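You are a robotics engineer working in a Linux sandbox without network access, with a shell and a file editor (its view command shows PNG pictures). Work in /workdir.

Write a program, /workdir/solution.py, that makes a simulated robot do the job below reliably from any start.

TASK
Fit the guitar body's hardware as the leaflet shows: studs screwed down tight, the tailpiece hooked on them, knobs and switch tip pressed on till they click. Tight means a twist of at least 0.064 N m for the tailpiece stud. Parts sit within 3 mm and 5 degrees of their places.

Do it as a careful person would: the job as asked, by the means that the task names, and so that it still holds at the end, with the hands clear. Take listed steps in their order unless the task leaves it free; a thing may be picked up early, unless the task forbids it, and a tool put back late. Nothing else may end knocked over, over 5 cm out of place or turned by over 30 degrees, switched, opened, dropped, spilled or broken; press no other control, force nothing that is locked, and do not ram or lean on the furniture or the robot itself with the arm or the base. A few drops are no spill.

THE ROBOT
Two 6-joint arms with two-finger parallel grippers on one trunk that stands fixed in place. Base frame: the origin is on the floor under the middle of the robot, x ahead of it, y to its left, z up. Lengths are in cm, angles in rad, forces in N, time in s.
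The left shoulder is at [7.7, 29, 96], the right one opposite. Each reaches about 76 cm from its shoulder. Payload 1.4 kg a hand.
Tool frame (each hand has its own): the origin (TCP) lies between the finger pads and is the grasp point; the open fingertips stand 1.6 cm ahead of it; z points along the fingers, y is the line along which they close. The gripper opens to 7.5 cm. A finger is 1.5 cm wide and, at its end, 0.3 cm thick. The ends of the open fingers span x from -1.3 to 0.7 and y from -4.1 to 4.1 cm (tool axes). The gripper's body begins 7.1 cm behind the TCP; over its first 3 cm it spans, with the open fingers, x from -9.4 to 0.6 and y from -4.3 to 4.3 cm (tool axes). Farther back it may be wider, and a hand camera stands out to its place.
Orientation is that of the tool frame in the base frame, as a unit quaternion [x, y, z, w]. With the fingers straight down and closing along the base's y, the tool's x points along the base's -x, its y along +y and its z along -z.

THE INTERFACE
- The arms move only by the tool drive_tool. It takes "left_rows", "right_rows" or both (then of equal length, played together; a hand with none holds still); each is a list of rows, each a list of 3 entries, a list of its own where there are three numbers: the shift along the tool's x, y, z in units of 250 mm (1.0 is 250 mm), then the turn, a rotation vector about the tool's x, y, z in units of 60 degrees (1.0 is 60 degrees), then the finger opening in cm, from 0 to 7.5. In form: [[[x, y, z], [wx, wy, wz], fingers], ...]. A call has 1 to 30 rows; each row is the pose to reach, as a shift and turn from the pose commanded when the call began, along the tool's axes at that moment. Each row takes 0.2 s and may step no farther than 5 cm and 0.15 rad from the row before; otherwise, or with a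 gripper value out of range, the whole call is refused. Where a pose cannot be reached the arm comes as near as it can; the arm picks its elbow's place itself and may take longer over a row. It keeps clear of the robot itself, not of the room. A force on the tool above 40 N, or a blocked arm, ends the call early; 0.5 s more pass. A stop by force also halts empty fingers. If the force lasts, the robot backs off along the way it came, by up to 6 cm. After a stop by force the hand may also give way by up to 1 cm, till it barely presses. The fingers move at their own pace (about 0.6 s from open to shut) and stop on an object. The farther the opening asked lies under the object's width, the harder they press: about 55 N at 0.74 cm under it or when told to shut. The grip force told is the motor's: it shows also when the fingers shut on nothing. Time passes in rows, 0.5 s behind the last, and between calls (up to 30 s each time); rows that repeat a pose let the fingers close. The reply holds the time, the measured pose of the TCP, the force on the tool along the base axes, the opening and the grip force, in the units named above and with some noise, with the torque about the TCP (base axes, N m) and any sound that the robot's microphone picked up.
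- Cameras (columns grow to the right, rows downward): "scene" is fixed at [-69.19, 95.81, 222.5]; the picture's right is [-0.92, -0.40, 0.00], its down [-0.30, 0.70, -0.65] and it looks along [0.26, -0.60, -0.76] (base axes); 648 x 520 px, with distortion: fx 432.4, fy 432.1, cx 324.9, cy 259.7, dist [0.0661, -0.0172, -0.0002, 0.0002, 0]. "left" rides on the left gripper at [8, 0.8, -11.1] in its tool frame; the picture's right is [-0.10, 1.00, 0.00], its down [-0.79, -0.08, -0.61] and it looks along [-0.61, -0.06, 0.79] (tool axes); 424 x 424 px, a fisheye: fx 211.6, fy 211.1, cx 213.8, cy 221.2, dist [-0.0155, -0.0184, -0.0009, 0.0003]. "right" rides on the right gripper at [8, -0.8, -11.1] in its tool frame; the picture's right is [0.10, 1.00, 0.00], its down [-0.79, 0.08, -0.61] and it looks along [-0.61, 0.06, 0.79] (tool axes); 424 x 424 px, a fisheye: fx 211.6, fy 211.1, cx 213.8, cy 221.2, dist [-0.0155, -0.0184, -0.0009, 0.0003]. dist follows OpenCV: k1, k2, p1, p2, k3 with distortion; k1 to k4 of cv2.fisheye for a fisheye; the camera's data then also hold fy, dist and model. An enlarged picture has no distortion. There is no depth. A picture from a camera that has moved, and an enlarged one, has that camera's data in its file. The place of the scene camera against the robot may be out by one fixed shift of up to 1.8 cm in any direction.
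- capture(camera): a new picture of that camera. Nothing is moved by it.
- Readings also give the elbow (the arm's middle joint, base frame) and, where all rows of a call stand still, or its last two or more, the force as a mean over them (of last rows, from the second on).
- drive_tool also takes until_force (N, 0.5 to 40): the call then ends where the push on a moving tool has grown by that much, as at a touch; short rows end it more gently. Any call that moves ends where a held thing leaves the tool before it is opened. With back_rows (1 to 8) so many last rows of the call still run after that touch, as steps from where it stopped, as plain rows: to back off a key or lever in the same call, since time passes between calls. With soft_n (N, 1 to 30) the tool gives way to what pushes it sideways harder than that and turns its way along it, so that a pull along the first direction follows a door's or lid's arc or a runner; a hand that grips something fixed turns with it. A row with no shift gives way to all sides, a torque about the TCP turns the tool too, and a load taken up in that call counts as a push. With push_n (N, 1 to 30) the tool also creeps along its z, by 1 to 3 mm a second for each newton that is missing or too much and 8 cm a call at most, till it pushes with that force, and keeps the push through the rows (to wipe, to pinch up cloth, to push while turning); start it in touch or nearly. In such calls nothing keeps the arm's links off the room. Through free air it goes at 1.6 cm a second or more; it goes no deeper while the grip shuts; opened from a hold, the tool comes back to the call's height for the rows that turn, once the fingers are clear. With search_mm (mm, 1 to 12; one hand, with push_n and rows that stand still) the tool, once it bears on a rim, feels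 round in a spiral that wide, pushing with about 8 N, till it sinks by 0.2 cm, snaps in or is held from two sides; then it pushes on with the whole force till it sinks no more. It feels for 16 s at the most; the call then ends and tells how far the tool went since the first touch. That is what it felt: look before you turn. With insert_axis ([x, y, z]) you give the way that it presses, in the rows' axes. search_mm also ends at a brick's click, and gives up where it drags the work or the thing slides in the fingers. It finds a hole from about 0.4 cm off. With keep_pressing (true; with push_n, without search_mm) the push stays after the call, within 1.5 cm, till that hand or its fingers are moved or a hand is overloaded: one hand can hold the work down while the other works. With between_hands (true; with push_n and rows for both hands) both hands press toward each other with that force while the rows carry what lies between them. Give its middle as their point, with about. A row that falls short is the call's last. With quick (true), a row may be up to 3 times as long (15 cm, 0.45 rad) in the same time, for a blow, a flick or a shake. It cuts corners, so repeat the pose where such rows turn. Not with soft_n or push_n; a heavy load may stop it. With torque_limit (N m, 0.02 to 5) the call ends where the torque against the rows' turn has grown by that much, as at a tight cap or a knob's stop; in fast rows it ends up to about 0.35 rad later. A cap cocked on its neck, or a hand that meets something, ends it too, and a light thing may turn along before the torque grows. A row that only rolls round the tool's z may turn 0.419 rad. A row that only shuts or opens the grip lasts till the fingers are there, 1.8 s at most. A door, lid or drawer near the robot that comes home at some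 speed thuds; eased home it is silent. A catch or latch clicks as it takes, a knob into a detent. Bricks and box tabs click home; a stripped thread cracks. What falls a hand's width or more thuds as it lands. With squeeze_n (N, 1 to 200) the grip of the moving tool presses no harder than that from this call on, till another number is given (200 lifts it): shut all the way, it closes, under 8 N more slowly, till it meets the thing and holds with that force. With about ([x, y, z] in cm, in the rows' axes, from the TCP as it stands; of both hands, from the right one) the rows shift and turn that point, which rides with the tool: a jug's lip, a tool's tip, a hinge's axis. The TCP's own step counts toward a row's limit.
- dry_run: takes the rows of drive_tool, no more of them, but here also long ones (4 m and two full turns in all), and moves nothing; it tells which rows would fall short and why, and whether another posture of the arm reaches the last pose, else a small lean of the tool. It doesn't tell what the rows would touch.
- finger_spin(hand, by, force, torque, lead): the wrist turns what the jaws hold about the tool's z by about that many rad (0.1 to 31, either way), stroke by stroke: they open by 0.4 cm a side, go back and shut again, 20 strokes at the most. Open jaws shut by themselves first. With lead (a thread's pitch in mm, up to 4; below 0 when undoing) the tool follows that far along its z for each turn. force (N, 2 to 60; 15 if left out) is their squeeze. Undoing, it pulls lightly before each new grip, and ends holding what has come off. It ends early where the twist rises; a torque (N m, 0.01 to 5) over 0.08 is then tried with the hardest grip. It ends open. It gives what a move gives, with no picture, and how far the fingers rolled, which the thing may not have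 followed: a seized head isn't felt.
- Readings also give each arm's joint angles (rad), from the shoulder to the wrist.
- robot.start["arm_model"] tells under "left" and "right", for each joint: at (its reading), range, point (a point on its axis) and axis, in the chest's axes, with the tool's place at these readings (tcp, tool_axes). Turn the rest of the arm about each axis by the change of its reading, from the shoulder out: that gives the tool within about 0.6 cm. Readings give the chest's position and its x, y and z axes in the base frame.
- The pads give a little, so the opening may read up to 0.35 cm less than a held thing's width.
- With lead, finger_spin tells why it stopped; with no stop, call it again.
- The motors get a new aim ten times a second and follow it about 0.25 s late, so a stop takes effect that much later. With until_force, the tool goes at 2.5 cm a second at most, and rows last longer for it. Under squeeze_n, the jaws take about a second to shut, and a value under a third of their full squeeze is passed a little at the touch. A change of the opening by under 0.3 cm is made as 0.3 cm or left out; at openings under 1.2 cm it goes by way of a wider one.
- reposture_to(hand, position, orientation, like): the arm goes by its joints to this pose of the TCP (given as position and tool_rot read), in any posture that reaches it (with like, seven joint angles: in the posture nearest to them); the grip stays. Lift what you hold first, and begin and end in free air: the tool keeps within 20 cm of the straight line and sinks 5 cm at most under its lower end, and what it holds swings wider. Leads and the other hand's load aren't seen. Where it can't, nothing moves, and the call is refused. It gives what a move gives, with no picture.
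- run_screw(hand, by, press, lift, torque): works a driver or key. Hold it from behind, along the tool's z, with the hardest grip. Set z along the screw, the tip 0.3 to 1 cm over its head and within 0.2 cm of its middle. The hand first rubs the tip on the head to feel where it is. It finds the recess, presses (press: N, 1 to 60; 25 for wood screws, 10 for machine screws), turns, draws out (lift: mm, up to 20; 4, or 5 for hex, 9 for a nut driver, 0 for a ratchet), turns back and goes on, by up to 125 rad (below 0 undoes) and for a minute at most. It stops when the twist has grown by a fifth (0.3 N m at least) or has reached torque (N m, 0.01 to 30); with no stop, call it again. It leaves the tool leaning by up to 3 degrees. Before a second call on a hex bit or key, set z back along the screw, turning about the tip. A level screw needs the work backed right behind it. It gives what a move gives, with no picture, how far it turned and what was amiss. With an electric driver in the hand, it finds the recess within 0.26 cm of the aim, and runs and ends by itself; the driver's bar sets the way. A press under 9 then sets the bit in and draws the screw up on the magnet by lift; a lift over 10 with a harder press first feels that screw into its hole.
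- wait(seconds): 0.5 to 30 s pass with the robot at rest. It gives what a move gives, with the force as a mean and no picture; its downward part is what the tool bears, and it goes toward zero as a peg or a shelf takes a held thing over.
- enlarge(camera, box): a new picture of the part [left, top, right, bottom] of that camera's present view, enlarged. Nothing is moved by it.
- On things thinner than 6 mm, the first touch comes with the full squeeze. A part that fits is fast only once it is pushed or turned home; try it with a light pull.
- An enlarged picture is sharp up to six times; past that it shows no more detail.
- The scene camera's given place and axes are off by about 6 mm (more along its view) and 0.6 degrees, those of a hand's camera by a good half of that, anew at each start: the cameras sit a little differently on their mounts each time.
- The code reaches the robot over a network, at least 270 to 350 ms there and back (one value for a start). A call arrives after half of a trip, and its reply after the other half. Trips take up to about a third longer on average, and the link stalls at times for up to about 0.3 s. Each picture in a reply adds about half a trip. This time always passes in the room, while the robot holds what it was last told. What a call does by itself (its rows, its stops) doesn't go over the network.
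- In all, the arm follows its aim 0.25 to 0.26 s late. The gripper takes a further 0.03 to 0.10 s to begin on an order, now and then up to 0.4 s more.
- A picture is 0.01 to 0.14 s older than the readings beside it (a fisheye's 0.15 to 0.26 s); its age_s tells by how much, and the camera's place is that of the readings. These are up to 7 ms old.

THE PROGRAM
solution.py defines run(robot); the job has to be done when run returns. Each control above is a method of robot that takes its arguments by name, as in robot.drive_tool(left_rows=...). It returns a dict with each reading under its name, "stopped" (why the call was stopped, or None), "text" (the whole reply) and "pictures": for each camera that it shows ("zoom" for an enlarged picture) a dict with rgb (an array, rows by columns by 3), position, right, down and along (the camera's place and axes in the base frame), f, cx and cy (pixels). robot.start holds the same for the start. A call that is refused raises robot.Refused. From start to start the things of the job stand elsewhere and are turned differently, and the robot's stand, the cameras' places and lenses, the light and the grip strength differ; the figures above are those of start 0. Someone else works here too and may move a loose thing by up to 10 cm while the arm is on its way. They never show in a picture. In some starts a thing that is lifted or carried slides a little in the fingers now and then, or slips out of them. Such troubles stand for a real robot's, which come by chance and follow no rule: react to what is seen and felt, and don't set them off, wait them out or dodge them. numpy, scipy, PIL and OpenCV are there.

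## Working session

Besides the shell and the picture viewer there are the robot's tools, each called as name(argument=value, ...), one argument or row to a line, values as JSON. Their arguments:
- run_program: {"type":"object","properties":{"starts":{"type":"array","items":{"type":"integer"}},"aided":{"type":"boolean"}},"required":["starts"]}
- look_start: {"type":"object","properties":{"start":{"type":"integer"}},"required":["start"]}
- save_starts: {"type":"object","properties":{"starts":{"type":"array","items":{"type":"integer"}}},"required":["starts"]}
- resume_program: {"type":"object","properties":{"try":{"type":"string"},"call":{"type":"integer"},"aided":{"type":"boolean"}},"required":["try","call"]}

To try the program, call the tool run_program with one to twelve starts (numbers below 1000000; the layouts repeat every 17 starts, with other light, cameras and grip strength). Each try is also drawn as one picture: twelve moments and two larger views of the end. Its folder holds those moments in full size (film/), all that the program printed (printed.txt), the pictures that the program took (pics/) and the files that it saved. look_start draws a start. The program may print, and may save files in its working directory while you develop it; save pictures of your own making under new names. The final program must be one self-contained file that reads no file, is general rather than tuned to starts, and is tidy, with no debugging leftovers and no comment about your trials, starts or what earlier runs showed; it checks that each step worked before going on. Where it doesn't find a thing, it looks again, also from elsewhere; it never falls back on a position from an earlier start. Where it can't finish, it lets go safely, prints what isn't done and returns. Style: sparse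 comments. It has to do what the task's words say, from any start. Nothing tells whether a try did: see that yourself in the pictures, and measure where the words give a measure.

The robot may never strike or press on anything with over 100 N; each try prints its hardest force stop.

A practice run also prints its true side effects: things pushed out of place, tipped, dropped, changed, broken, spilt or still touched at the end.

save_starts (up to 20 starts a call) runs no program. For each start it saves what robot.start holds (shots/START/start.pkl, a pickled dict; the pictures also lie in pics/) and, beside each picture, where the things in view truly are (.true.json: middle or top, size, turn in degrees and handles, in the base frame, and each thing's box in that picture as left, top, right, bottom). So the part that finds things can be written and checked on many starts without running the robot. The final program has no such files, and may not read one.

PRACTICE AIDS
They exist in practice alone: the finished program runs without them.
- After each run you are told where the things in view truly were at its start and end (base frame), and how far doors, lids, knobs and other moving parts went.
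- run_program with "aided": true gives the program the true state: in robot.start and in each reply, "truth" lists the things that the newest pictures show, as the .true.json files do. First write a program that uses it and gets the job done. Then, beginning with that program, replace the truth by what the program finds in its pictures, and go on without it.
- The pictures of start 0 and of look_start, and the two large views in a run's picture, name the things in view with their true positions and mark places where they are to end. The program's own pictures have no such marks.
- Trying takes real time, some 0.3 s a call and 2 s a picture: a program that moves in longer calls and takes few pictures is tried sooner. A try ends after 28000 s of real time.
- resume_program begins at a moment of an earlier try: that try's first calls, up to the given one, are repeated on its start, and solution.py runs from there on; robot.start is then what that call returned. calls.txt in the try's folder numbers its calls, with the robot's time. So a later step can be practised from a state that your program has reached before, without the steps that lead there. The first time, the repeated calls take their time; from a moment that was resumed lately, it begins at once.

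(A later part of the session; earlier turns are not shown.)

View /workdir/dev/m.png

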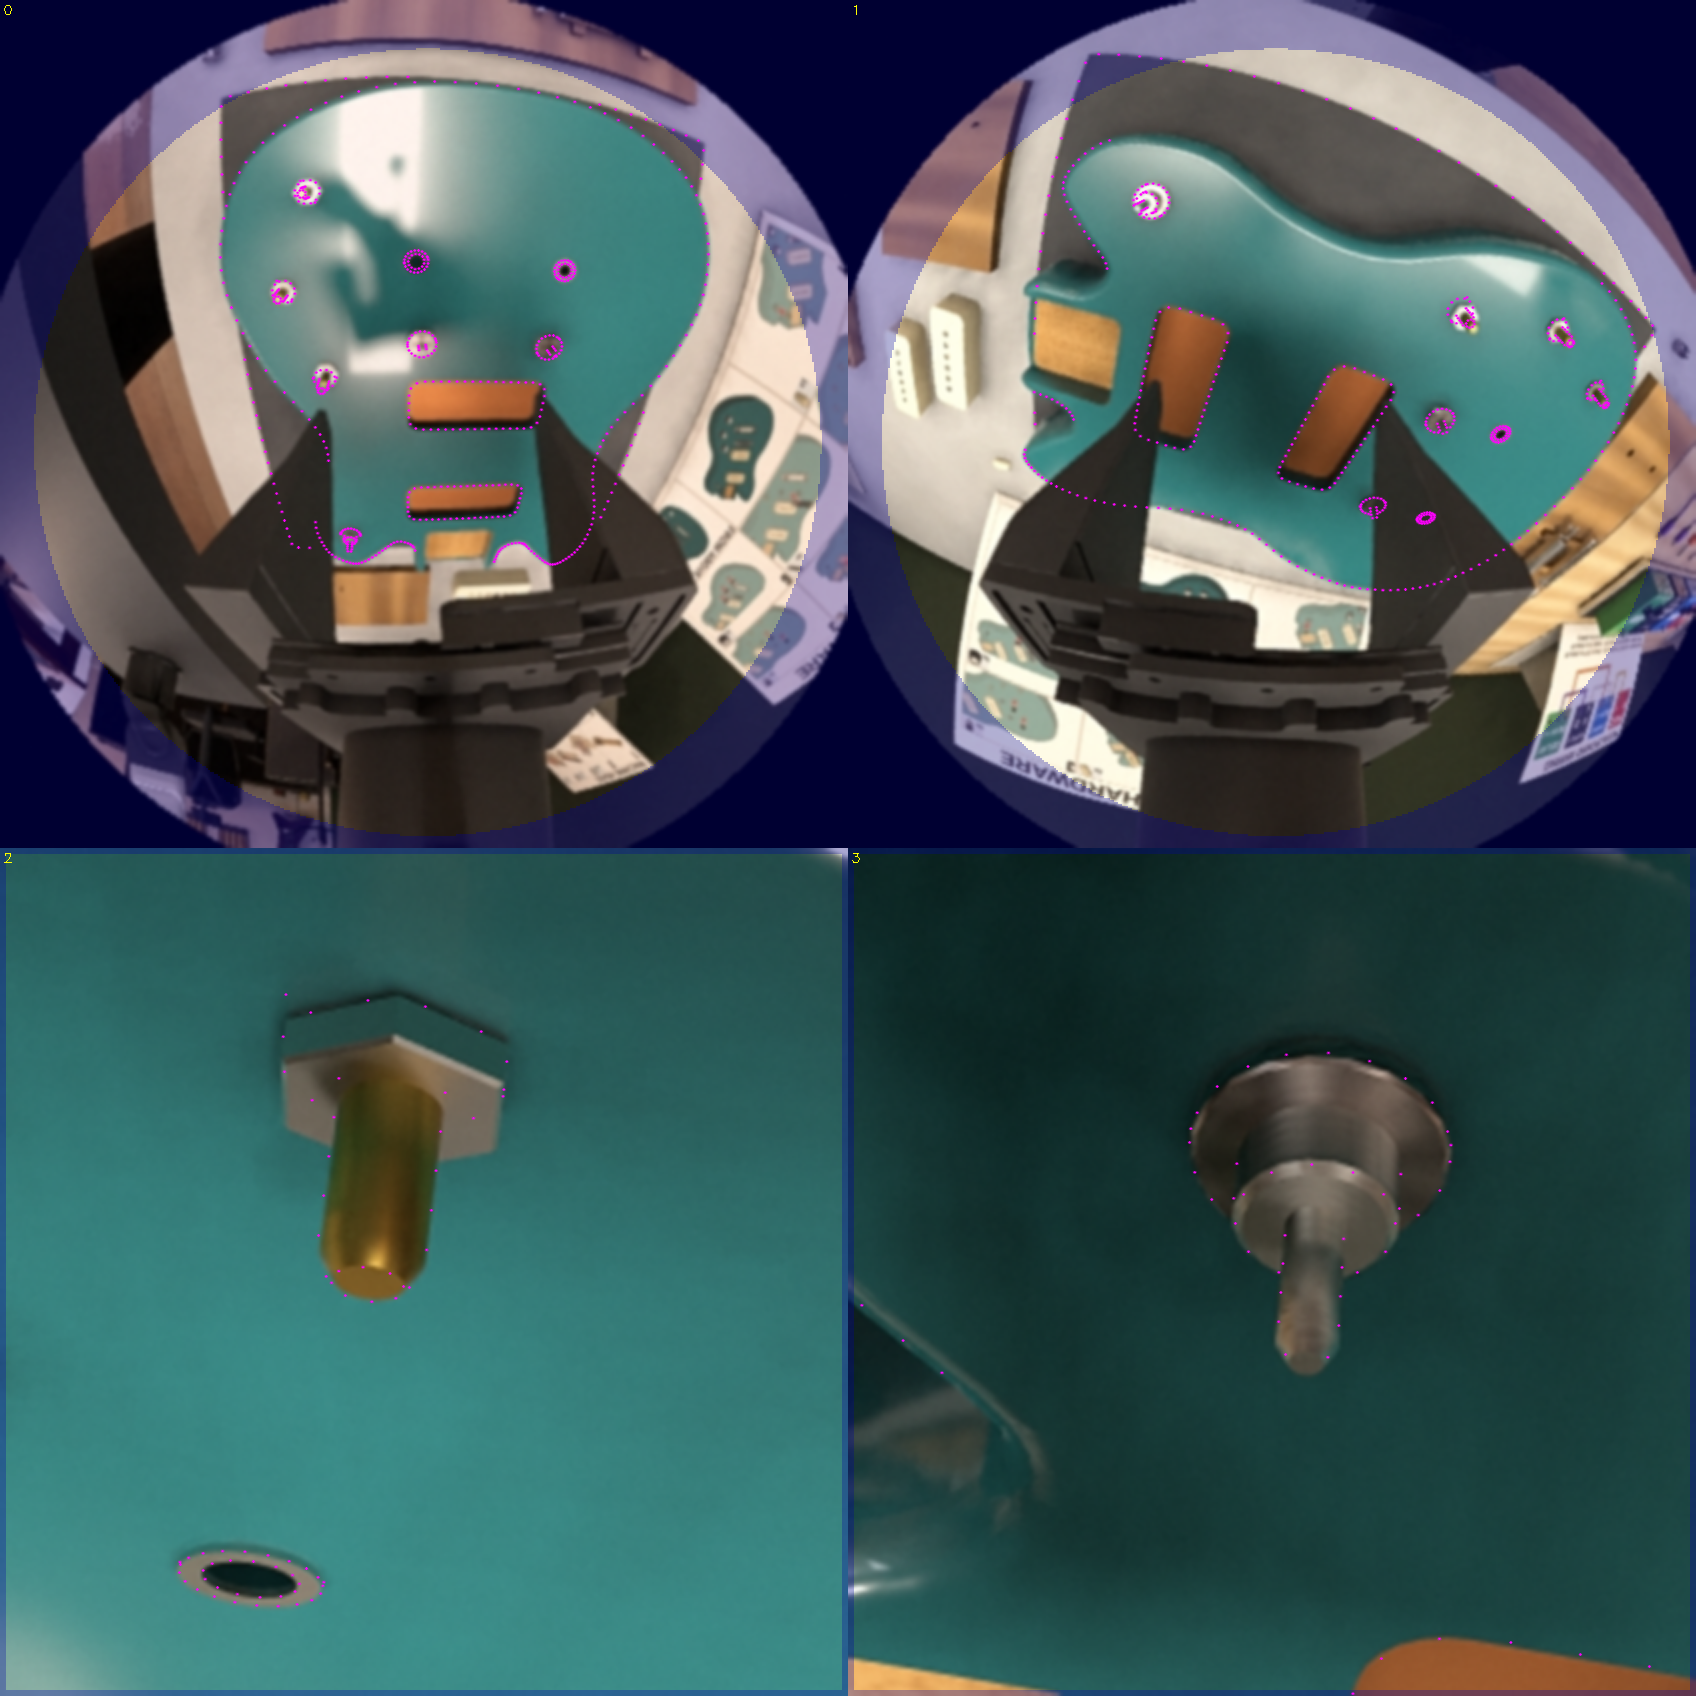

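```bash
cd /workdir && ls && ls src dev runs
```

```text
dev
pics
runs
shots
solution.py
src
start0
tab.py
dev:
S.py
a2.py
a3.py
ba.py
ba2.pkl
ba2.py
ba3.pkl
ba3.py
ba4.py
ba4_15.pkl
ba4_2.pkl
ba5.py
build.py
db.py
det.pkl
det.py
e1.py
e2.py
e3.py
e4.py
e5.py
fr.npy
ke.py
ke2.py
kin.py
lib0.py
lib1.py
m.png
m2.png
mkol.py
mont.py
mt.py
ol.py
outline.npy
side.py
views.pkl
vis0.py

runs:
002_start1
003_start1
004_start1
005_start1
006_start2
007_start2
008_start15
008_start2
009_start2

src:
a_geom.py
b_shape.py
c_body.py
d_shot.py
```

```bash
cd /workdir && for f in src/*.py; do echo "#### $f"; cat $f; done
```

```text
#### src/a_geom.py
"""Fits the hardware of a guitar body with two soft arms and their hand cameras.

Everything is planned in the body's frame (cm): z is up and zero on the body's top face,
y runs from the neck to the tail.
"""
import cv2
import numpy as np
from scipy.interpolate import CubicSpline
from scipy.spatial.transform import Rotation

inv, norm = np.linalg.inv, np.linalg.norm
X, Y, Z = np.eye(3)
DOWN = np.diag([-1.0, 1.0, -1.0])


class Trouble(Exception):
    """A step went wrong and may be tried again."""


# ---------------------------------------------------------------- geometry

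def rot(v):
    return cv2.Rodrigues(np.asarray(v, float))[0]


def turn(axis, degrees):
    return rot(np.radians(degrees) * axis)


def log(R):
    return Rotation.from_matrix(R).as_rotvec()


def unit(v):
    v = np.asarray(v, float)
    return v / np.maximum(norm(v, axis=-1, keepdims=True), 1e-12)


def pose(p=(0, 0, 0), R=np.eye(3)):
    T = np.eye(4)
    T[:3, :3], T[:3, 3] = R, p
    return T


def apply(T, P):
    return np.asarray(P, float) @ T[:3, :3].T + T[:3, 3]


def moved(T, x, pivot=None):
    """T shifted by x[:3] and turned by x[3:] about the pivot, both in outer axes."""
    c = T[:3, 3] if pivot is None else pivot
    R = rot(x[3:])
    return pose(c + R @ (T[:3, 3] - c) + x[:3], R @ T[:3, :3])


def gap(A, B):
    """The shift and turn that take pose A to pose B."""
    return np.r_[B[:3, 3] - A[:3, 3], log(B[:3, :3] @ A[:3, :3].T)]


def swing(a, b):
    """The smallest rotation that takes direction a to direction b."""
    c = np.cross(a, b)
    if norm(c) < 1e-9:
        return np.eye(3) if np.dot(a, b) > 0 else rot(np.pi * unit(np.cross(a, [1, 2, 3])))
    return rot(unit(c) * np.arctan2(norm(c), np.dot(a, b)))


def angle(a, b):
    return np.degrees(np.arccos(np.clip(unit(a) @ unit(b), -1, 1)))


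def heading(v):
    return np.degrees(np.arctan2(v[1], v[0]))


def level(degrees):
    return turn(Z, degrees) @ X


#### src/b_shape.py
# ---------------------------------------------------------------- shapes
# edges(eye) gives the visible edge samples of a shape as an array of (point, tangent, outward).

def ring(r, z, n):
    a = (np.arange(n) + 0.5) * 2 * np.pi / n
    out = np.c_[np.cos(a), np.sin(a), 0 * a]
    return np.stack([r * out + z * Z, np.cross(Z, out), out], 1)


def stroke(a, b, out, step):
    a, b = np.asarray(a, float), np.asarray(b, float)
    n = max(1, round(norm(b - a) / step))
    points = a + (b - a) * ((np.arange(n) + 0.5) / n)[:, None]
    return np.stack([points, np.tile(unit(b - a), (n, 1)), np.tile(out, (n, 1))], 1)


def loop(corners, z, step):
    """Samples along a polygon that runs anticlockwise."""
    c = np.c_[corners, np.full(len(corners), z)]
    return np.vstack([stroke(a, b, unit(np.cross(b - a, Z)), step) for a, b in zip(c, np.roll(c, -1, 0))])


def rounded(length, width, r, n=4):
    a = np.concatenate([(k + np.linspace(0, 1, n + 1 if r else 1)) * np.pi / 2 for k in range(4)])
    centres = np.repeat([[1, 1], [-1, 1], [-1, -1], [1, -1]], len(a) // 4, 0) * [length / 2 - r, width / 2 - r]
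    points = centres + r * np.c_[np.cos(a), np.sin(a)]
    return points[norm(points - np.roll(points, 1, 0), axis=1) > 1e-6]


class Solid:
    def unhidden(self, samples, eye):
        steps = np.geomspace(0.03, self.span, 24)[:, None]
        points = samples[:, None, 0] + unit(eye - samples[:, 0])[:, None] * steps
        return samples[~self.inside(points).any(1)]

    def edges(self, eye):
        return self.unhidden(self.all_edges(eye), eye)


class Lathe(Solid):
    """A solid of revolution about z; the profile is a list of (radius, z) with rising z."""

    def __init__(self, profile, rims, step=0.12):
        self.r, self.z = np.array(profile, float).T
        self.step = step
        self.rims = np.vstack([ring(r, z, max(8, round(2 * np.pi * r / step))) for r, z in rims])
        self.rims[:, 2] += np.sign(self.rims[:, :1, 2] - self.z.mean()) * Z
        self.span = np.hypot(2 * self.r.max(), np.ptp(self.z))
        self.points = np.vstack([ring(r, z, 16)[:, 0] for r, z in profile])

    def inside(self, P):
        return (norm(P[..., :2], axis=-1) < np.interp(P[..., 2], self.z, self.r, 0, 0) - 0.005)

    def all_edges(self, eye):
        found = [self.rims]
        for r0, z0, r1, z1 in zip(self.r, self.z, self.r[1:], self.z[1:]):
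            if z1 - z0 > 0.08:
                cos = (r0 + (r1 - r0) / (z1 - z0) * (eye[2] - z0)) / (norm(eye[:2]) + 1e-9)
                for side in (-1, 1) if abs(cos) < 0.95 else ():
                    out = level(heading(eye) + side * np.degrees(np.arccos(cos)))
                    found.append(stroke(r0 * out + z0 * Z, r1 * out + z1 * Z, out, self.step))
        return np.vstack(found)


class Prism(Solid):
    """A convex polygon drawn up from z0 to z1."""

    def __init__(self, corners, z0, z1, step=0.3, foot=True):
        corners = np.asarray(corners, float)
        self.z0, self.z1 = z0, z1
        self.rims = np.vstack([loop(corners, z, step) + [[0, 0, 0], [0, 0, 0], [0, 0, up]]
                               for z, up in ((z1, 1), (z0, -1))[:1 + foot]])
        self.corners, self.step = corners, step
        self.normals = unit((np.roll(corners, -1, 0) - corners) @ [[0, -1], [1, 0]])
        self.limits = (self.normals * corners).sum(1)
        self.points = np.vstack([np.c_[corners, np.full(len(corners), z)] for z in (z0, z1)])
        self.span = norm(np.ptp(self.points, axis=0))

    def inside(self, P):
        within = (P[..., :2] @ self.normals.T < self.limits - 0.005).all(-1)
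        return within & (P[..., 2] > self.z0 + 0.005) & (P[..., 2] < self.z1 - 0.005)

    def all_edges(self, eye):
        front = self.normals @ eye[:2] > self.limits
        sides = [stroke(np.r_[self.corners[i], self.z0], np.r_[self.corners[i], self.z1],
                        np.r_[self.normals[i] + self.normals[i - 1], 0], self.step)
                 for i in np.flatnonzero(front != np.roll(front, 1))]
        return np.vstack([self.rims] + sides)


class Group(Solid):
    def __init__(self, *solids, marks=np.zeros((0, 3, 3))):
        self.solids, self.marks = solids, marks
        self.points = np.vstack([s.points for s in solids])
        self.span = norm(np.ptp(self.points, axis=0))

    def inside(self, P):
        return np.any([s.inside(P) for s in self.solids], 0)

    def all_edges(self, eye):
        return np.vstack([s.all_edges(eye) for s in self.solids] + [self.marks])


def shifted(samples, at):
    return samples + [np.r_[at, 0][:3], [0, 0, 0], [0, 0, 0]]


#### src/c_body.py
# ---------------------------------------------------------------- the guitar body

TABLE, MAT = -4.4, -4.2
CAVITIES = np.array([[0, -9.22], [0, -0.40]])
POSTS = np.array([[-3.71, 4.21], [3.71, 4.21]])
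BUSHINGS = np.array([[4.11, 8.82], [-4.11, 8.82]])
POTS = np.array([[-9.44, 1.85], [-11.22, 7.41], [-9.62, 12.82]])
SWITCH = np.array([-9.12, -12.70])
OUTLINE = np.array([
#OUTLINE#
])

POST = Lathe([(0.8, 0.45), (0.8, 0.72), (0.2, 0.72), (0.2, 1.52), (0.1, 1.68)], [(0.8, 0.72)], 0.25)
BUSHING = Lathe([(0.625, 0), (0.625, 0.12)], [(0.625, 0.12), (0.42, 0.12)], 0.2)
POT = Group(Prism(ring(0.72, 0, 6)[:, 0, :2] @ turn(Z, 30)[:2, :2], 0, 0.3, 0.3, foot=False),
            Lathe([(0.3, 0.3), (0.3, 1.52), (0.2, 1.65)], [(0.2, 1.65)], 0.25))
LEVER = Lathe([(0.8, 0), (0.8, 0.2), (0.5, 0.2), (0.5, 0.8), (0.175, 0.8), (0.175, 1.75), (0.1, 1.9)],
              [(0.8, 0.18), (0.48, 0.8)], 0.25)


class Body:
    def __init__(self):
        curve = CubicSpline(np.arange(len(OUTLINE)), np.c_[OUTLINE, np.zeros(len(OUTLINE))])
        t = np.arange(0, len(OUTLINE) - 1, 0.25)
        self.rim, self.along = curve(t), unit(curve(t, 1))
        self.out = np.cross(self.along, Z)
        self.fittings = [(at, shape) for places, shape in
                         ((POSTS, POST), (BUSHINGS, BUSHING), (POTS, POT), ([SWITCH], LEVER)) for at in places]
        self.cavities = [shifted(loop(rounded(8.71, 3.6, 0.72, 2), 0, 0.5), at) * [[1], [1], [-1]] for at in CAVITIES]
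        self.mat = loop(rounded(32, 40, 0), MAT, 1.2)
        self.plan = np.zeros((400, 480), np.uint8)
        cv2.fillPoly(self.plan, [np.round(self.rim[:, 1::-1] * 10 + [240, 200]).astype(np.int32)], 1)

    def covers(self, P):
        i = np.clip(np.round(P[..., :2] * 10 + [200, 240]).astype(int), 0, [399, 479])
        return self.plan[i[..., 0], i[..., 1]] > 0

    def outline(self, eye, radius=0.45):
        """The skyline of the rounded top edge, where the wall faces away from the eye."""
        view = self.rim - radius * (self.out + Z) - eye
        away = (view * self.out).sum(1)
        normal = unit(self.out * -view[:, 2:] + Z * away[:, None])
        samples = np.stack([view + eye + radius * normal, self.along, normal], 1)
        return samples[(away > 0.5) & ~self.covers(self.rim + unit(view * [1, 1, 0]) * 1.5)]

    def edges(self, eye):
        toward = eye - self.mat[:, 0]
        rise = np.linspace(0.3, -MAT + 0.6, 6)[:, None, None] / toward[:, 2:]
        mat = self.mat[~self.covers(self.mat[:, 0] + toward * rise).any(0)]
        fittings = [shifted(shape.edges(eye - np.r_[at, 0]), at) for at, shape in self.fittings]
        return np.vstack([self.outline(eye), mat] + self.cavities + fittings)


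#### src/d_shot.py
# ---------------------------------------------------------------- pictures

def sample(image, u):
    u = np.asarray(u, np.float32)
    flat = u.reshape(-1, 2)
    flat = np.pad(flat, ((0, -len(flat) % 256 or 256), (0, 0))).reshape(-1, 256, 2)
    values = cv2.remap(image, flat, None, cv2.INTER_LINEAR, borderMode=cv2.BORDER_REPLICATE)
    return values.reshape((-1,) + image.shape[2:])[:u.size // 2].reshape(u.shape[:-1] + image.shape[2:])


class Shot:
    """A picture and the pose T of the camera that took it."""

    def __init__(self, picture, T):
        self.T = T
        self.k = np.array(picture['dist']) if picture.get('model') == 'fisheye' else None
        self.f = np.array([picture['f'], picture.get('fy', picture['f'])])
        self.c = np.array([picture['cx'], picture['cy']]) - (0 if self.k is None else 0.5)
        self.rgb = cv2.GaussianBlur(picture['rgb'].astype(np.float32), (0, 0), 0.8)
        self.size = np.array(self.rgb.shape[1::-1])
        self.seen = np.zeros(self.rgb.shape[:2], np.float32)
        self.seen[3:-3, 3:-3] = 1
        if self.k is not None:
            self.seen *= norm(self.pixels() - self.c, axis=-1) < 0.93 * self.f[0]

    @property
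    def eye(self):
        return self.T[:3, 3]

    def pixels(self):
        return np.stack(np.meshgrid(np.arange(self.size[0]), np.arange(self.size[1])), -1)

    def project(self, P):
        C = (np.asarray(P, float) - self.eye) @ self.T[:3, :3]
        if self.k is None:
            return C[..., :2] / np.maximum(C[..., 2:], 0.05) * self.f + self.c
        r = norm(C[..., :2], axis=-1, keepdims=True) + 1e-9
        t = np.minimum(np.arctan2(r, C[..., 2:]), 1.6)
        return C[..., :2] / r * t * np.polyval(np.r_[self.k[::-1], 1], t * t) * self.f + self.c

    def ray(self, u):
        x = (np.asarray(u, float) - self.c) / self.f
        r = t = norm(x, axis=-1, keepdims=True) + 1e-9
        if self.k is None:
            t = np.arctan(r)
        else:
            for _ in range(6):
                t = np.minimum(r / np.polyval(np.r_[self.k[::-1], 1], t * t), 1.6)
        return np.concatenate([x / r * np.sin(t), np.cos(t)], -1) @ self.T[:3, :3].T

    def on_level(self, u, z):
        d = self.ray(u)
        return self.eye + d * (z - self.eye[2]) / np.minimum(d[..., 2:], -0.02)

    def scale(self, P):
        """Pixels per cm at a point."""
        across = unit(np.cross(P - self.eye, self.T[:3, 1]))
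        return norm(self.project(P + 0.01 * across) - self.project(P), axis=-1) * 100

    def shows(self, P):
        return sample(self.seen, self.project(P)) > 0.99

    def block(self, points, margin=2):
        """Marks the convex hull of some points as hidden."""
        points = np.asarray(points, float)
        if self.k is not None:
            step = np.linspace(0, 1, 5)[:, None, None, None]
            few = points[::1 + len(points) // 24]
            points = np.vstack([points, (few * step + few[:, None] * (1 - step)).reshape(-1, 3)])
        points = points[(points - self.eye) @ self.T[:3, 2] > 0.5]
        if len(points) > 2:
            hull = cv2.convexHull(np.round(np.clip(self.project(points), -9000, 9000)).astype(np.int32))
            cv2.fillConvexPoly(self.seen, hull, 0)
            cv2.polylines(self.seen, [hull], True, 0, 2 * int(margin) + 1)

    def teal(self):
        r, g = self.rgb[..., 0], self.rgb[..., 1]
        return 250 * np.clip((g - r) / (g + r + 25), -0.02, 0.2)


def match(samples, shot, reach, channel=None):
    """Seeks an edge across each sample. With a channel, it must fall toward the outside."""
    P = samples[:, 0]
    u = shot.project(P)
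    along = unit(shot.project(P + 0.01 * samples[:, 1]) - u)
    n = along[:, ::-1] * [1, -1]
    n *= np.where((n * (shot.project(P + 0.01 * samples[:, 2]) - u)).sum(1) < 0, -1, 1)[:, None]
    offset = np.arange(-np.ceil(reach) - 1.5, np.ceil(reach) + 1.6, 0.5)
    line = u[:, None] + n[:, None] * offset[:, None]
    image = shot.rgb if channel is None else channel
    profile = sum(sample(image, line + k * along[:, None]) for k in (-1.2, 0, 1.2)) / 3
    rise = profile[:, 2:] - profile[:, :-2]
    if channel is None:
        strength = 100 * norm(rise, axis=2) / (40 + profile[:, 1:-1].mean(2))
    else:
        strength = -rise
    a, b, c, offset = strength[:, :-2], strength[:, 1:-1], strength[:, 2:], offset[2:-2]
    clear = sample(shot.seen, line[:, 2:-2]) > 0.99
    peak = (b >= a) & (b > c) & (b > 3.5) & clear
    score = peak * np.sqrt(np.clip(b, 0, 25)) * np.exp(-0.5 * (offset / (0.7 * reach)) ** 2)
    i, k = np.arange(len(u)), score.argmax(1)
    a, b, c = a[i, k], b[i, k], c[i, k]
    shift = offset[k] + np.clip(0.25 * (a - c) / np.minimum(a - 2 * b + c, -1e-6), -0.25, 0.25)
    return u + n * shift[:, None], n, (score[i, k] > 0) * np.minimum(b / 10, 1), clear[:, len(offset) // 2]


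class Fit:
    """Moves a shape's pose T until its edges lie on those of the pictures.

    The prior is a covariance (or six deviations) of the shift and of the turn about the pivot.
    """

    def __init__(self, shape, T, shots, prior, reaches, pivot=None, channel=None):
        pivot = T[:3, 3] if pivot is None else pivot
        prior = np.asarray(prior, float)
        stiff = inv(np.diag(prior ** 2) if prior.ndim == 1 else prior)
        channels = [channel(shot) if channel else None for shot in shots]
        x, self.T, self.info = np.zeros(6), T, np.zeros((6, 6))
        for reach in reaches:
            found, self.count = [], 0
            for shot, image in zip(shots, channels):
                local = shape.edges(apply(inv(self.T), shot.eye))
                samples = local @ self.T[:3, :3].T + [self.T[:3, 3], [0, 0, 0], [0, 0, 0]]
                keep = shot.shows(samples[:, 0])
                if keep.sum() > 2:
                    px = np.clip(reach * np.median(shot.scale(samples[keep, 0])), 1.5, 45)
                    u, n, weight, clear = match(samples[keep], shot, px, image)
                    found.append((shot, local[keep, 0], u, n, weight, max(px / 3, 0.6)))
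                    self.count += clear.sum()
            self.hits = 0
            for _ in range(4):
                self.info, pull, self.hits = np.zeros((6, 6)), np.zeros(6), 0
                for shot, local, u, n, weight, sigma in found:
                    P = apply(self.T, local)
                    here = shot.project(P)
                    r = ((here - u) * n).sum(1)
                    G = ((shot.project(P + 0.01 * np.eye(3)[:, None]) - here) * n).sum(2).T * 100
                    J = np.c_[G, np.cross(P - pivot - x[:3], G)]
                    w = weight / (1 + (r / (1.5 * sigma)) ** 2) ** 2
                    self.hits += w.sum()
                    self.info += J.T * w @ J / sigma ** 2
                    pull += J.T @ (w * r) / sigma ** 2
                x = x - np.linalg.solve(self.info + stiff, pull + stiff @ x)
                self.T = moved(T, x, pivot)
        self.x, self.stiff = x, stiff
        self.support = self.hits / max(self.count, 12)
```

```bash
cd /workdir && cat dev/lib1.py; cat dev/build.py; cat dev/S.py; cat dev/ke.py; cat dev/ke2.py
```

```text
import numpy as np, cv2, pickle
from scipy.spatial.transform import Rotation as Rot
np.set_printoptions(precision=3, suppress=True, linewidth=160)
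DOWN = np.diag([-1., 1., -1.])
def rv(v): return cv2.Rodrigues(np.asarray(v, float))[0]
def rz(deg): return rv([0, 0, np.radians(deg)])
def ry(deg): return rv([0, np.radians(deg), 0])
def rx(deg): return rv([np.radians(deg), 0, 0])
def lg(R): return Rot.from_matrix(R).as_rotvec()
def pose(p, R=np.eye(3)):
    T = np.eye(4); T[:3, :3] = R; T[:3, 3] = p
    return T
inv = np.linalg.inv
J6 = [0, 1, 3, 4, 5, 6]
class Kin:
    def __init__(s, m, chest=(0, 0, 96)):
        s.at = np.array(m['at'])[J6]; s.pt = np.array(m['point'])[J6] + chest; s.ax = np.array(m['axis'])[J6]
        s.ax /= np.linalg.norm(s.ax, axis=1)[:, None]
        s.T0 = pose(np.array(m['tcp']) + chest, Rot.from_matrix(np.array(m['tool_axes']).T).as_matrix()); s.rng = np.array(m['range'])[J6]
    def fk(s, q, jac=False):
        R, t = np.eye(3), np.zeros(3); A = []; P = []
        for i in range(6):
            A.append(R @ s.ax[i]); P.append(R @ s.pt[i] + t)
            Q = rv(s.ax[i] * (q[i] - s.at[i])); t = t + R @ (s.pt[i] - Q @ s.pt[i]); R = R @ Q
        T = pose(t, R) @ s.T0
        s.A, s.P = np.array(A), np.array(P)
        return (T, np.vstack([np.cross(s.A, T[:3, 3] - s.P).T, s.A.T])) if jac else T
    def ik(s, T, q):
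        q = np.array(q, float)
        for i in range(40):
            A, J = s.fk(q, True); e = np.r_[T[:3, 3] - A[:3, 3], lg(T[:3, :3] @ A[:3, :3].T)]
            d = np.linalg.lstsq(J, e, rcond=None)[0]; q += d / max(1, np.abs(d).max() / 0.4)
            if np.abs(d).max() < 1e-6: return q
    def solve(s, T, margin=0.06):
        for roll in (0, 1.5, -1.5):
            az = np.arctan2(*(T[:2, 3] - s.pt[0, :2])[::-1]) * s.ax[0, 2]
            q = s.ik(T, [az, 0.6, 1.6, 0.9, 1.57, roll])
            if q is not None:
                q = (q + np.pi) % (2 * np.pi) - np.pi
                if (q > s.rng[:, 0] + margin).all() and (q < s.rng[:, 1] - margin).all(): return q
LO = np.array([-7, -35, -19, -18, -12, -15]) / 1000
HI = np.array([7, 24, 18, 13, 12, 15]) / 1000
TR = []
class Arm:
    def __init__(s, robot, side):
        s.robot, s.side, s.grip = robot, side, 7.5
        s.kin = Kin(robot.start['arm_model'][side]) if 'arm_model' in robot.start else None
        s.take(robot.start); s.play = np.zeros(6); s.qc = s.q.copy()
        c = robot.start['pictures'][side]; s.cam = c
        s.mount = inv(s.T) @ pose(c['position'], Rot.from_matrix(np.array([c['right'], c['down'], c['along']]).T).as_matrix())
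    def take(s, r):
        s.r = r; s.q = np.array(r[s.side + '_joint angles'])[J6]; s.T = s.kin.fk(s.q)
        s.f = np.array(r[s.side + '_force'], float); s.w = r[s.side + '_gripper_width']
        return r
    def run(s, qs, hold=0, comp=0.85, **kw):
        play, last, cmd = s.play.copy(), s.q, [s.q + s.play]
        mid, half = (HI + LO) / 2, (HI - LO) / 2
        for q in qs:
            d = q - last; go = np.abs(d) > 0.001
            edge = mid + np.sign(d) * half
            new = np.where(go, play + comp * (edge - play), play)
            if len(cmd) > 1: new = np.where(go & (np.sign(d) == sg), play, new)
            sg = np.where(go, np.sign(d), sg if len(cmd) > 1 else 0)
            play = new; last = np.where(go, q, last)
            a, b = cmd[-1], last + play
            D = inv(s.kin.fk(a)) @ s.kin.fk(b)
            n = int(max(np.linalg.norm(D[:3, 3]) / 4.5, np.linalg.norm(lg(D[:3, :3])) / 0.135)) + 1
            cmd += [a + (b - a) * k / n for k in range(1, n + 1)]
        cmd += [cmd[-1]] * hold
        while len(cmd) > 1:
            part, cmd = cmd[:31], cmd[30:]
            Ti = inv(s.kin.fk(part[0])); Ds = [Ti @ s.kin.fk(c) for c in part[1:]]
            Rs = [lg(D[:3, :3]) for D in Ds]
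            rows = [[list(D[:3, 3] / 25), list(w / np.radians(60)), s.grip] for D, w in zip(Ds, Rs)]
            q0 = s.q
            r = s.take(s.robot.drive_tool(**{s.side + '_rows': rows}, **kw))
            s.qc = s.kin.ik(s.kin.fk(s.qc) @ Ds[-1], s.qc + part[-1] - part[0])
            extra = [l for l in r['text'].split('\n') if not l.startswith(('left_', 'right_', 'chest', 't:', 'left joints', 'right joints'))]
            if extra: print(extra)
            TR.append(dict(side=s.side, q0=q0, q=s.q, want=last, cmd=part[-1], qc=s.qc, n=len(rows), t=r['t'], f=s.f))
        s.play = np.clip(part[-1] - s.q, LO, HI)
        return r
    def line(s, T, step=3.0, turn=0.09, **kw):
        d, w = T[:3, 3] - s.T[:3, 3], lg(T[:3, :3] @ s.T[:3, :3].T)
        n = int(max(np.linalg.norm(d) / step, np.linalg.norm(w) / turn)) + 1
        qs = [s.q]
        for k in range(1, n + 1): qs.append(s.kin.ik(pose(s.T[:3, 3] + d * k / n, rv(w * k / n) @ s.T[:3, :3]), qs[-1]))
        return s.run(qs[1:], **kw)
    def joint(s, T, **kw):
        q = s.kin.solve(T)
        if q is None: return None
        n = int(max(np.linalg.norm(T[:3, 3] - s.T[:3, 3]) / 3.5, np.abs(q - s.q).max() / 0.1)) + 1
        return s.run([s.q + (q - s.q) * k / n for k in range(1, n + 1)], **kw)
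    def err(s, T): return np.r_[s.T[:3, 3] - T[:3, 3], np.degrees(lg(s.T[:3, :3] @ T[:3, :3].T))]
    def pix(s, P):
        C = s.cam; X = (inv(s.T @ s.mount) @ np.r_[P, 1])[:3]
        th = np.arctan2(np.hypot(X[0], X[1]), X[2]); k = C['dist']
        d = th * (1 + k[0] * th**2 + k[1] * th**4 + k[2] * th**6 + k[3] * th**8) / np.hypot(X[0], X[1])
        return np.array([C['f'] * d * X[0] + C['cx'], C['fy'] * d * X[1] + C['cy']])
    def zoom(s, P, half): return s.zbox(s.pix(P), half)
    def zbox(s, u, half):
        box = [int(max(0, u[0] - half)), int(max(0, u[1] - half)), int(min(423, u[0] + half)), int(min(423, u[1] + half))]
        return s.robot.enlarge(camera=s.side, box=box)['pictures']['zoom']
    def snap(s): return s.robot.capture(camera=s.side)['pictures'][s.side]
import sys,glob,numpy as np
def text(extra=()):
    s=''.join(open(f).read() for f in sorted(glob.glob('/workdir/src/[a-z]_*.py')))
    if '#OUTLINE#' in s:
        O=np.load('/workdir/dev/outline.npy')
        s=s.replace('#OUTLINE#','\n'.join('    '+' '.join('(%.2f, %.2f),'%tuple(p) for p in O[i:i+6]) for i in range(0,len(O),6)))
    return s+''.join(open(f).read() for f in extra)
if __name__=='__main__':
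    open('/workdir/solution.py','w').write(text(sys.argv[1:]))
import build,pickle,sys
exec(compile(build.text(),'sol','exec'))
np.set_printoptions(precision=3,suppress=True,linewidth=170)
def draw(shot,items,sc=2,col=(255,0,255)):
    im=cv2.resize(shot.rgb[:,:,::-1].astype(np.uint8),None,fx=sc,fy=sc,interpolation=cv2.INTER_CUBIC)
    m=cv2.resize(shot.seen,None,fx=sc,fy=sc)<.5; im[m]=im[m]*.7+[50,0,0]
    for shape,T in items:
        P=apply(T,shape.edges(apply(inv(T),shot.eye))[:,0])
        for u in shot.project(P):
            if np.abs(u).max()<3000: cv2.circle(im,tuple(np.round(((u+.5)*sc-.5)*16).astype(int)),12,col,-1,cv2.LINE_AA,4)
    return im
def mont(ims,cols,out='/workdir/dev/m.png',labels=None):
    ims=[i.copy() for i in ims]
    for k,i in enumerate(ims): cv2.putText(i,str(labels[k] if labels else k),(3,14),0,.45,(0,255,255),1)
    h=max(i.shape[0] for i in ims); w=max(i.shape[1] for i in ims)
    ims=[np.pad(i,((0,h-i.shape[0]),(0,w-i.shape[1]),(0,0))) for i in ims]
    while len(ims)%cols: ims.append(np.zeros_like(ims[0]))
    cv2.imwrite(out,np.vstack([np.hstack(ims[i:i+cols]) for i in range(0,len(ims),cols)]))
from ba2 import *
def grav(K,q):
    T=K.fk(q); A,P=K.A,K.P
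    ms=[(1,(P[1]+P[2])/2,1.47),(2,(P[2]+P[3])/2,.98),(3,(P[3]+P[4])/2,.47),(4,(P[4]+P[5])/2,.4),(5,P[5]+(T[:3,:3]@[1,0,3]),.7)]
    return np.array([sum(A[j]@np.cross(c-P[j],[0,0,-9.81*m])/100 for l,c,m in ms if l>=j) for j in range(6)])
if __name__=='__main__':
  for st in (2,15):
    V,m,p=pickle.load(open(f'ba4_{st}.pkl','rb'))
    for side in ('left','right'):
        K=Kin(m[side]); W=[v for v in V if v['side']==side and v['n']>90]; B=W[0]['B'].copy(); B[2]=74.2-p['mz']; mount=W[0]['mount']
        for v in W: v['g']=grav(K,v['q']); v['s']=(v['qc']-v['q']-(HI+LO)/2)/((HI-LO)/2)
        for name,use in (('mount+offs',12),('+grav',18),('+play',24)):
            def res(x):
                x=np.r_[x,np.zeros(24-len(x))]; out=[]
                for v in W:
                    T=K.fk(v['q']+x[6:12]+x[12:18]*v['g']+x[18:24]*v['s'])@mount@pose(x[:3],rv(x[3:6]))@inv(mount); Tt=pose(B)@v['Tc']@inv(mount)
                    out.append(np.r_[(T[:3,3]-Tt[:3,3]),np.degrees(lg(T[:3,:3]@Tt[:3,:3].T))])
                return np.array(out)
            x=least_squares(lambda x:np.r_[(res(x)*[3,3,3,1,1,1]).ravel(),x*.1],np.zeros(use),loss='soft_l1',f_scale=.3).x
            print(st,side,len(W),name,'raw',res(np.zeros(12)).std(0) if use==12 else '','res',res(x).std(0))
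        print('  mount',x[:3],np.degrees(x[3:6]),'\n  offs',x[6:12]*1000,'\n  grav',x[12:18]*1000,'\n  play',x[18:]*1000)
from ke import *
for st in (2,15):
    V,m,p=pickle.load(open(f'ba4_{st}.pkl','rb'))
    for side in ('left','right'):
        K=Kin(m[side]); W=[v for v in V if v['side']==side and v['n']>120]; B=W[0]['B'].copy(); B[2]=78.4; mount=W[0]['mount']
        qm=np.mean([v['q'] for v in W],0)
        for v in W: v['g']=grav(K,v['q'])*[0,1,1,1,1,0]; v['s']=np.clip((v['qc']-v['q']-(HI+LO)/2)/((HI-LO)/2),-1,1)
        for name in ('o','op','opg','opgl','opglb','opgb'):
            def res(x):
                out=[]
                for v in W:
                    q=v['q']+x[6:12]+x[12:18]*v['g']*('g' in name)+x[18:24]*v['s']*('p' in name)+x[24:30]*(v['q']-qm)*('l' in name)
                    T=K.fk(q)@mount@pose(x[:3],rv(x[3:6]))@inv(mount); Tt=pose(B+x[30:33]*('b' in name),rv(x[33:36]*('b' in name)))@v['Tc']@inv(mount)
                    out.append(np.r_[(T[:3,3]-Tt[:3,3]),np.degrees(lg(T[:3,:3]@Tt[:3,:3].T))])
                return np.array(out)
            x=least_squares(lambda x:np.r_[(res(x)*[3,3,3,1,1,1]).ravel(),x*.3],np.zeros(36),loss='cauchy',f_scale=.2,max_nfev=25).x
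            print(st,side,len(W),name,'res',1.48*np.median(abs(res(x)),0))
            if name=='opglb':print('  mount',x[:3],np.degrees(x[3:6]),'offs',np.round(x[6:12]*1000),'\n  grav',x[12:18]*1000,'play',x[18:24]*1000,'\n  lin',x[24:30]*1000,'base',x[30:33],np.degrees(x[33:]))
```

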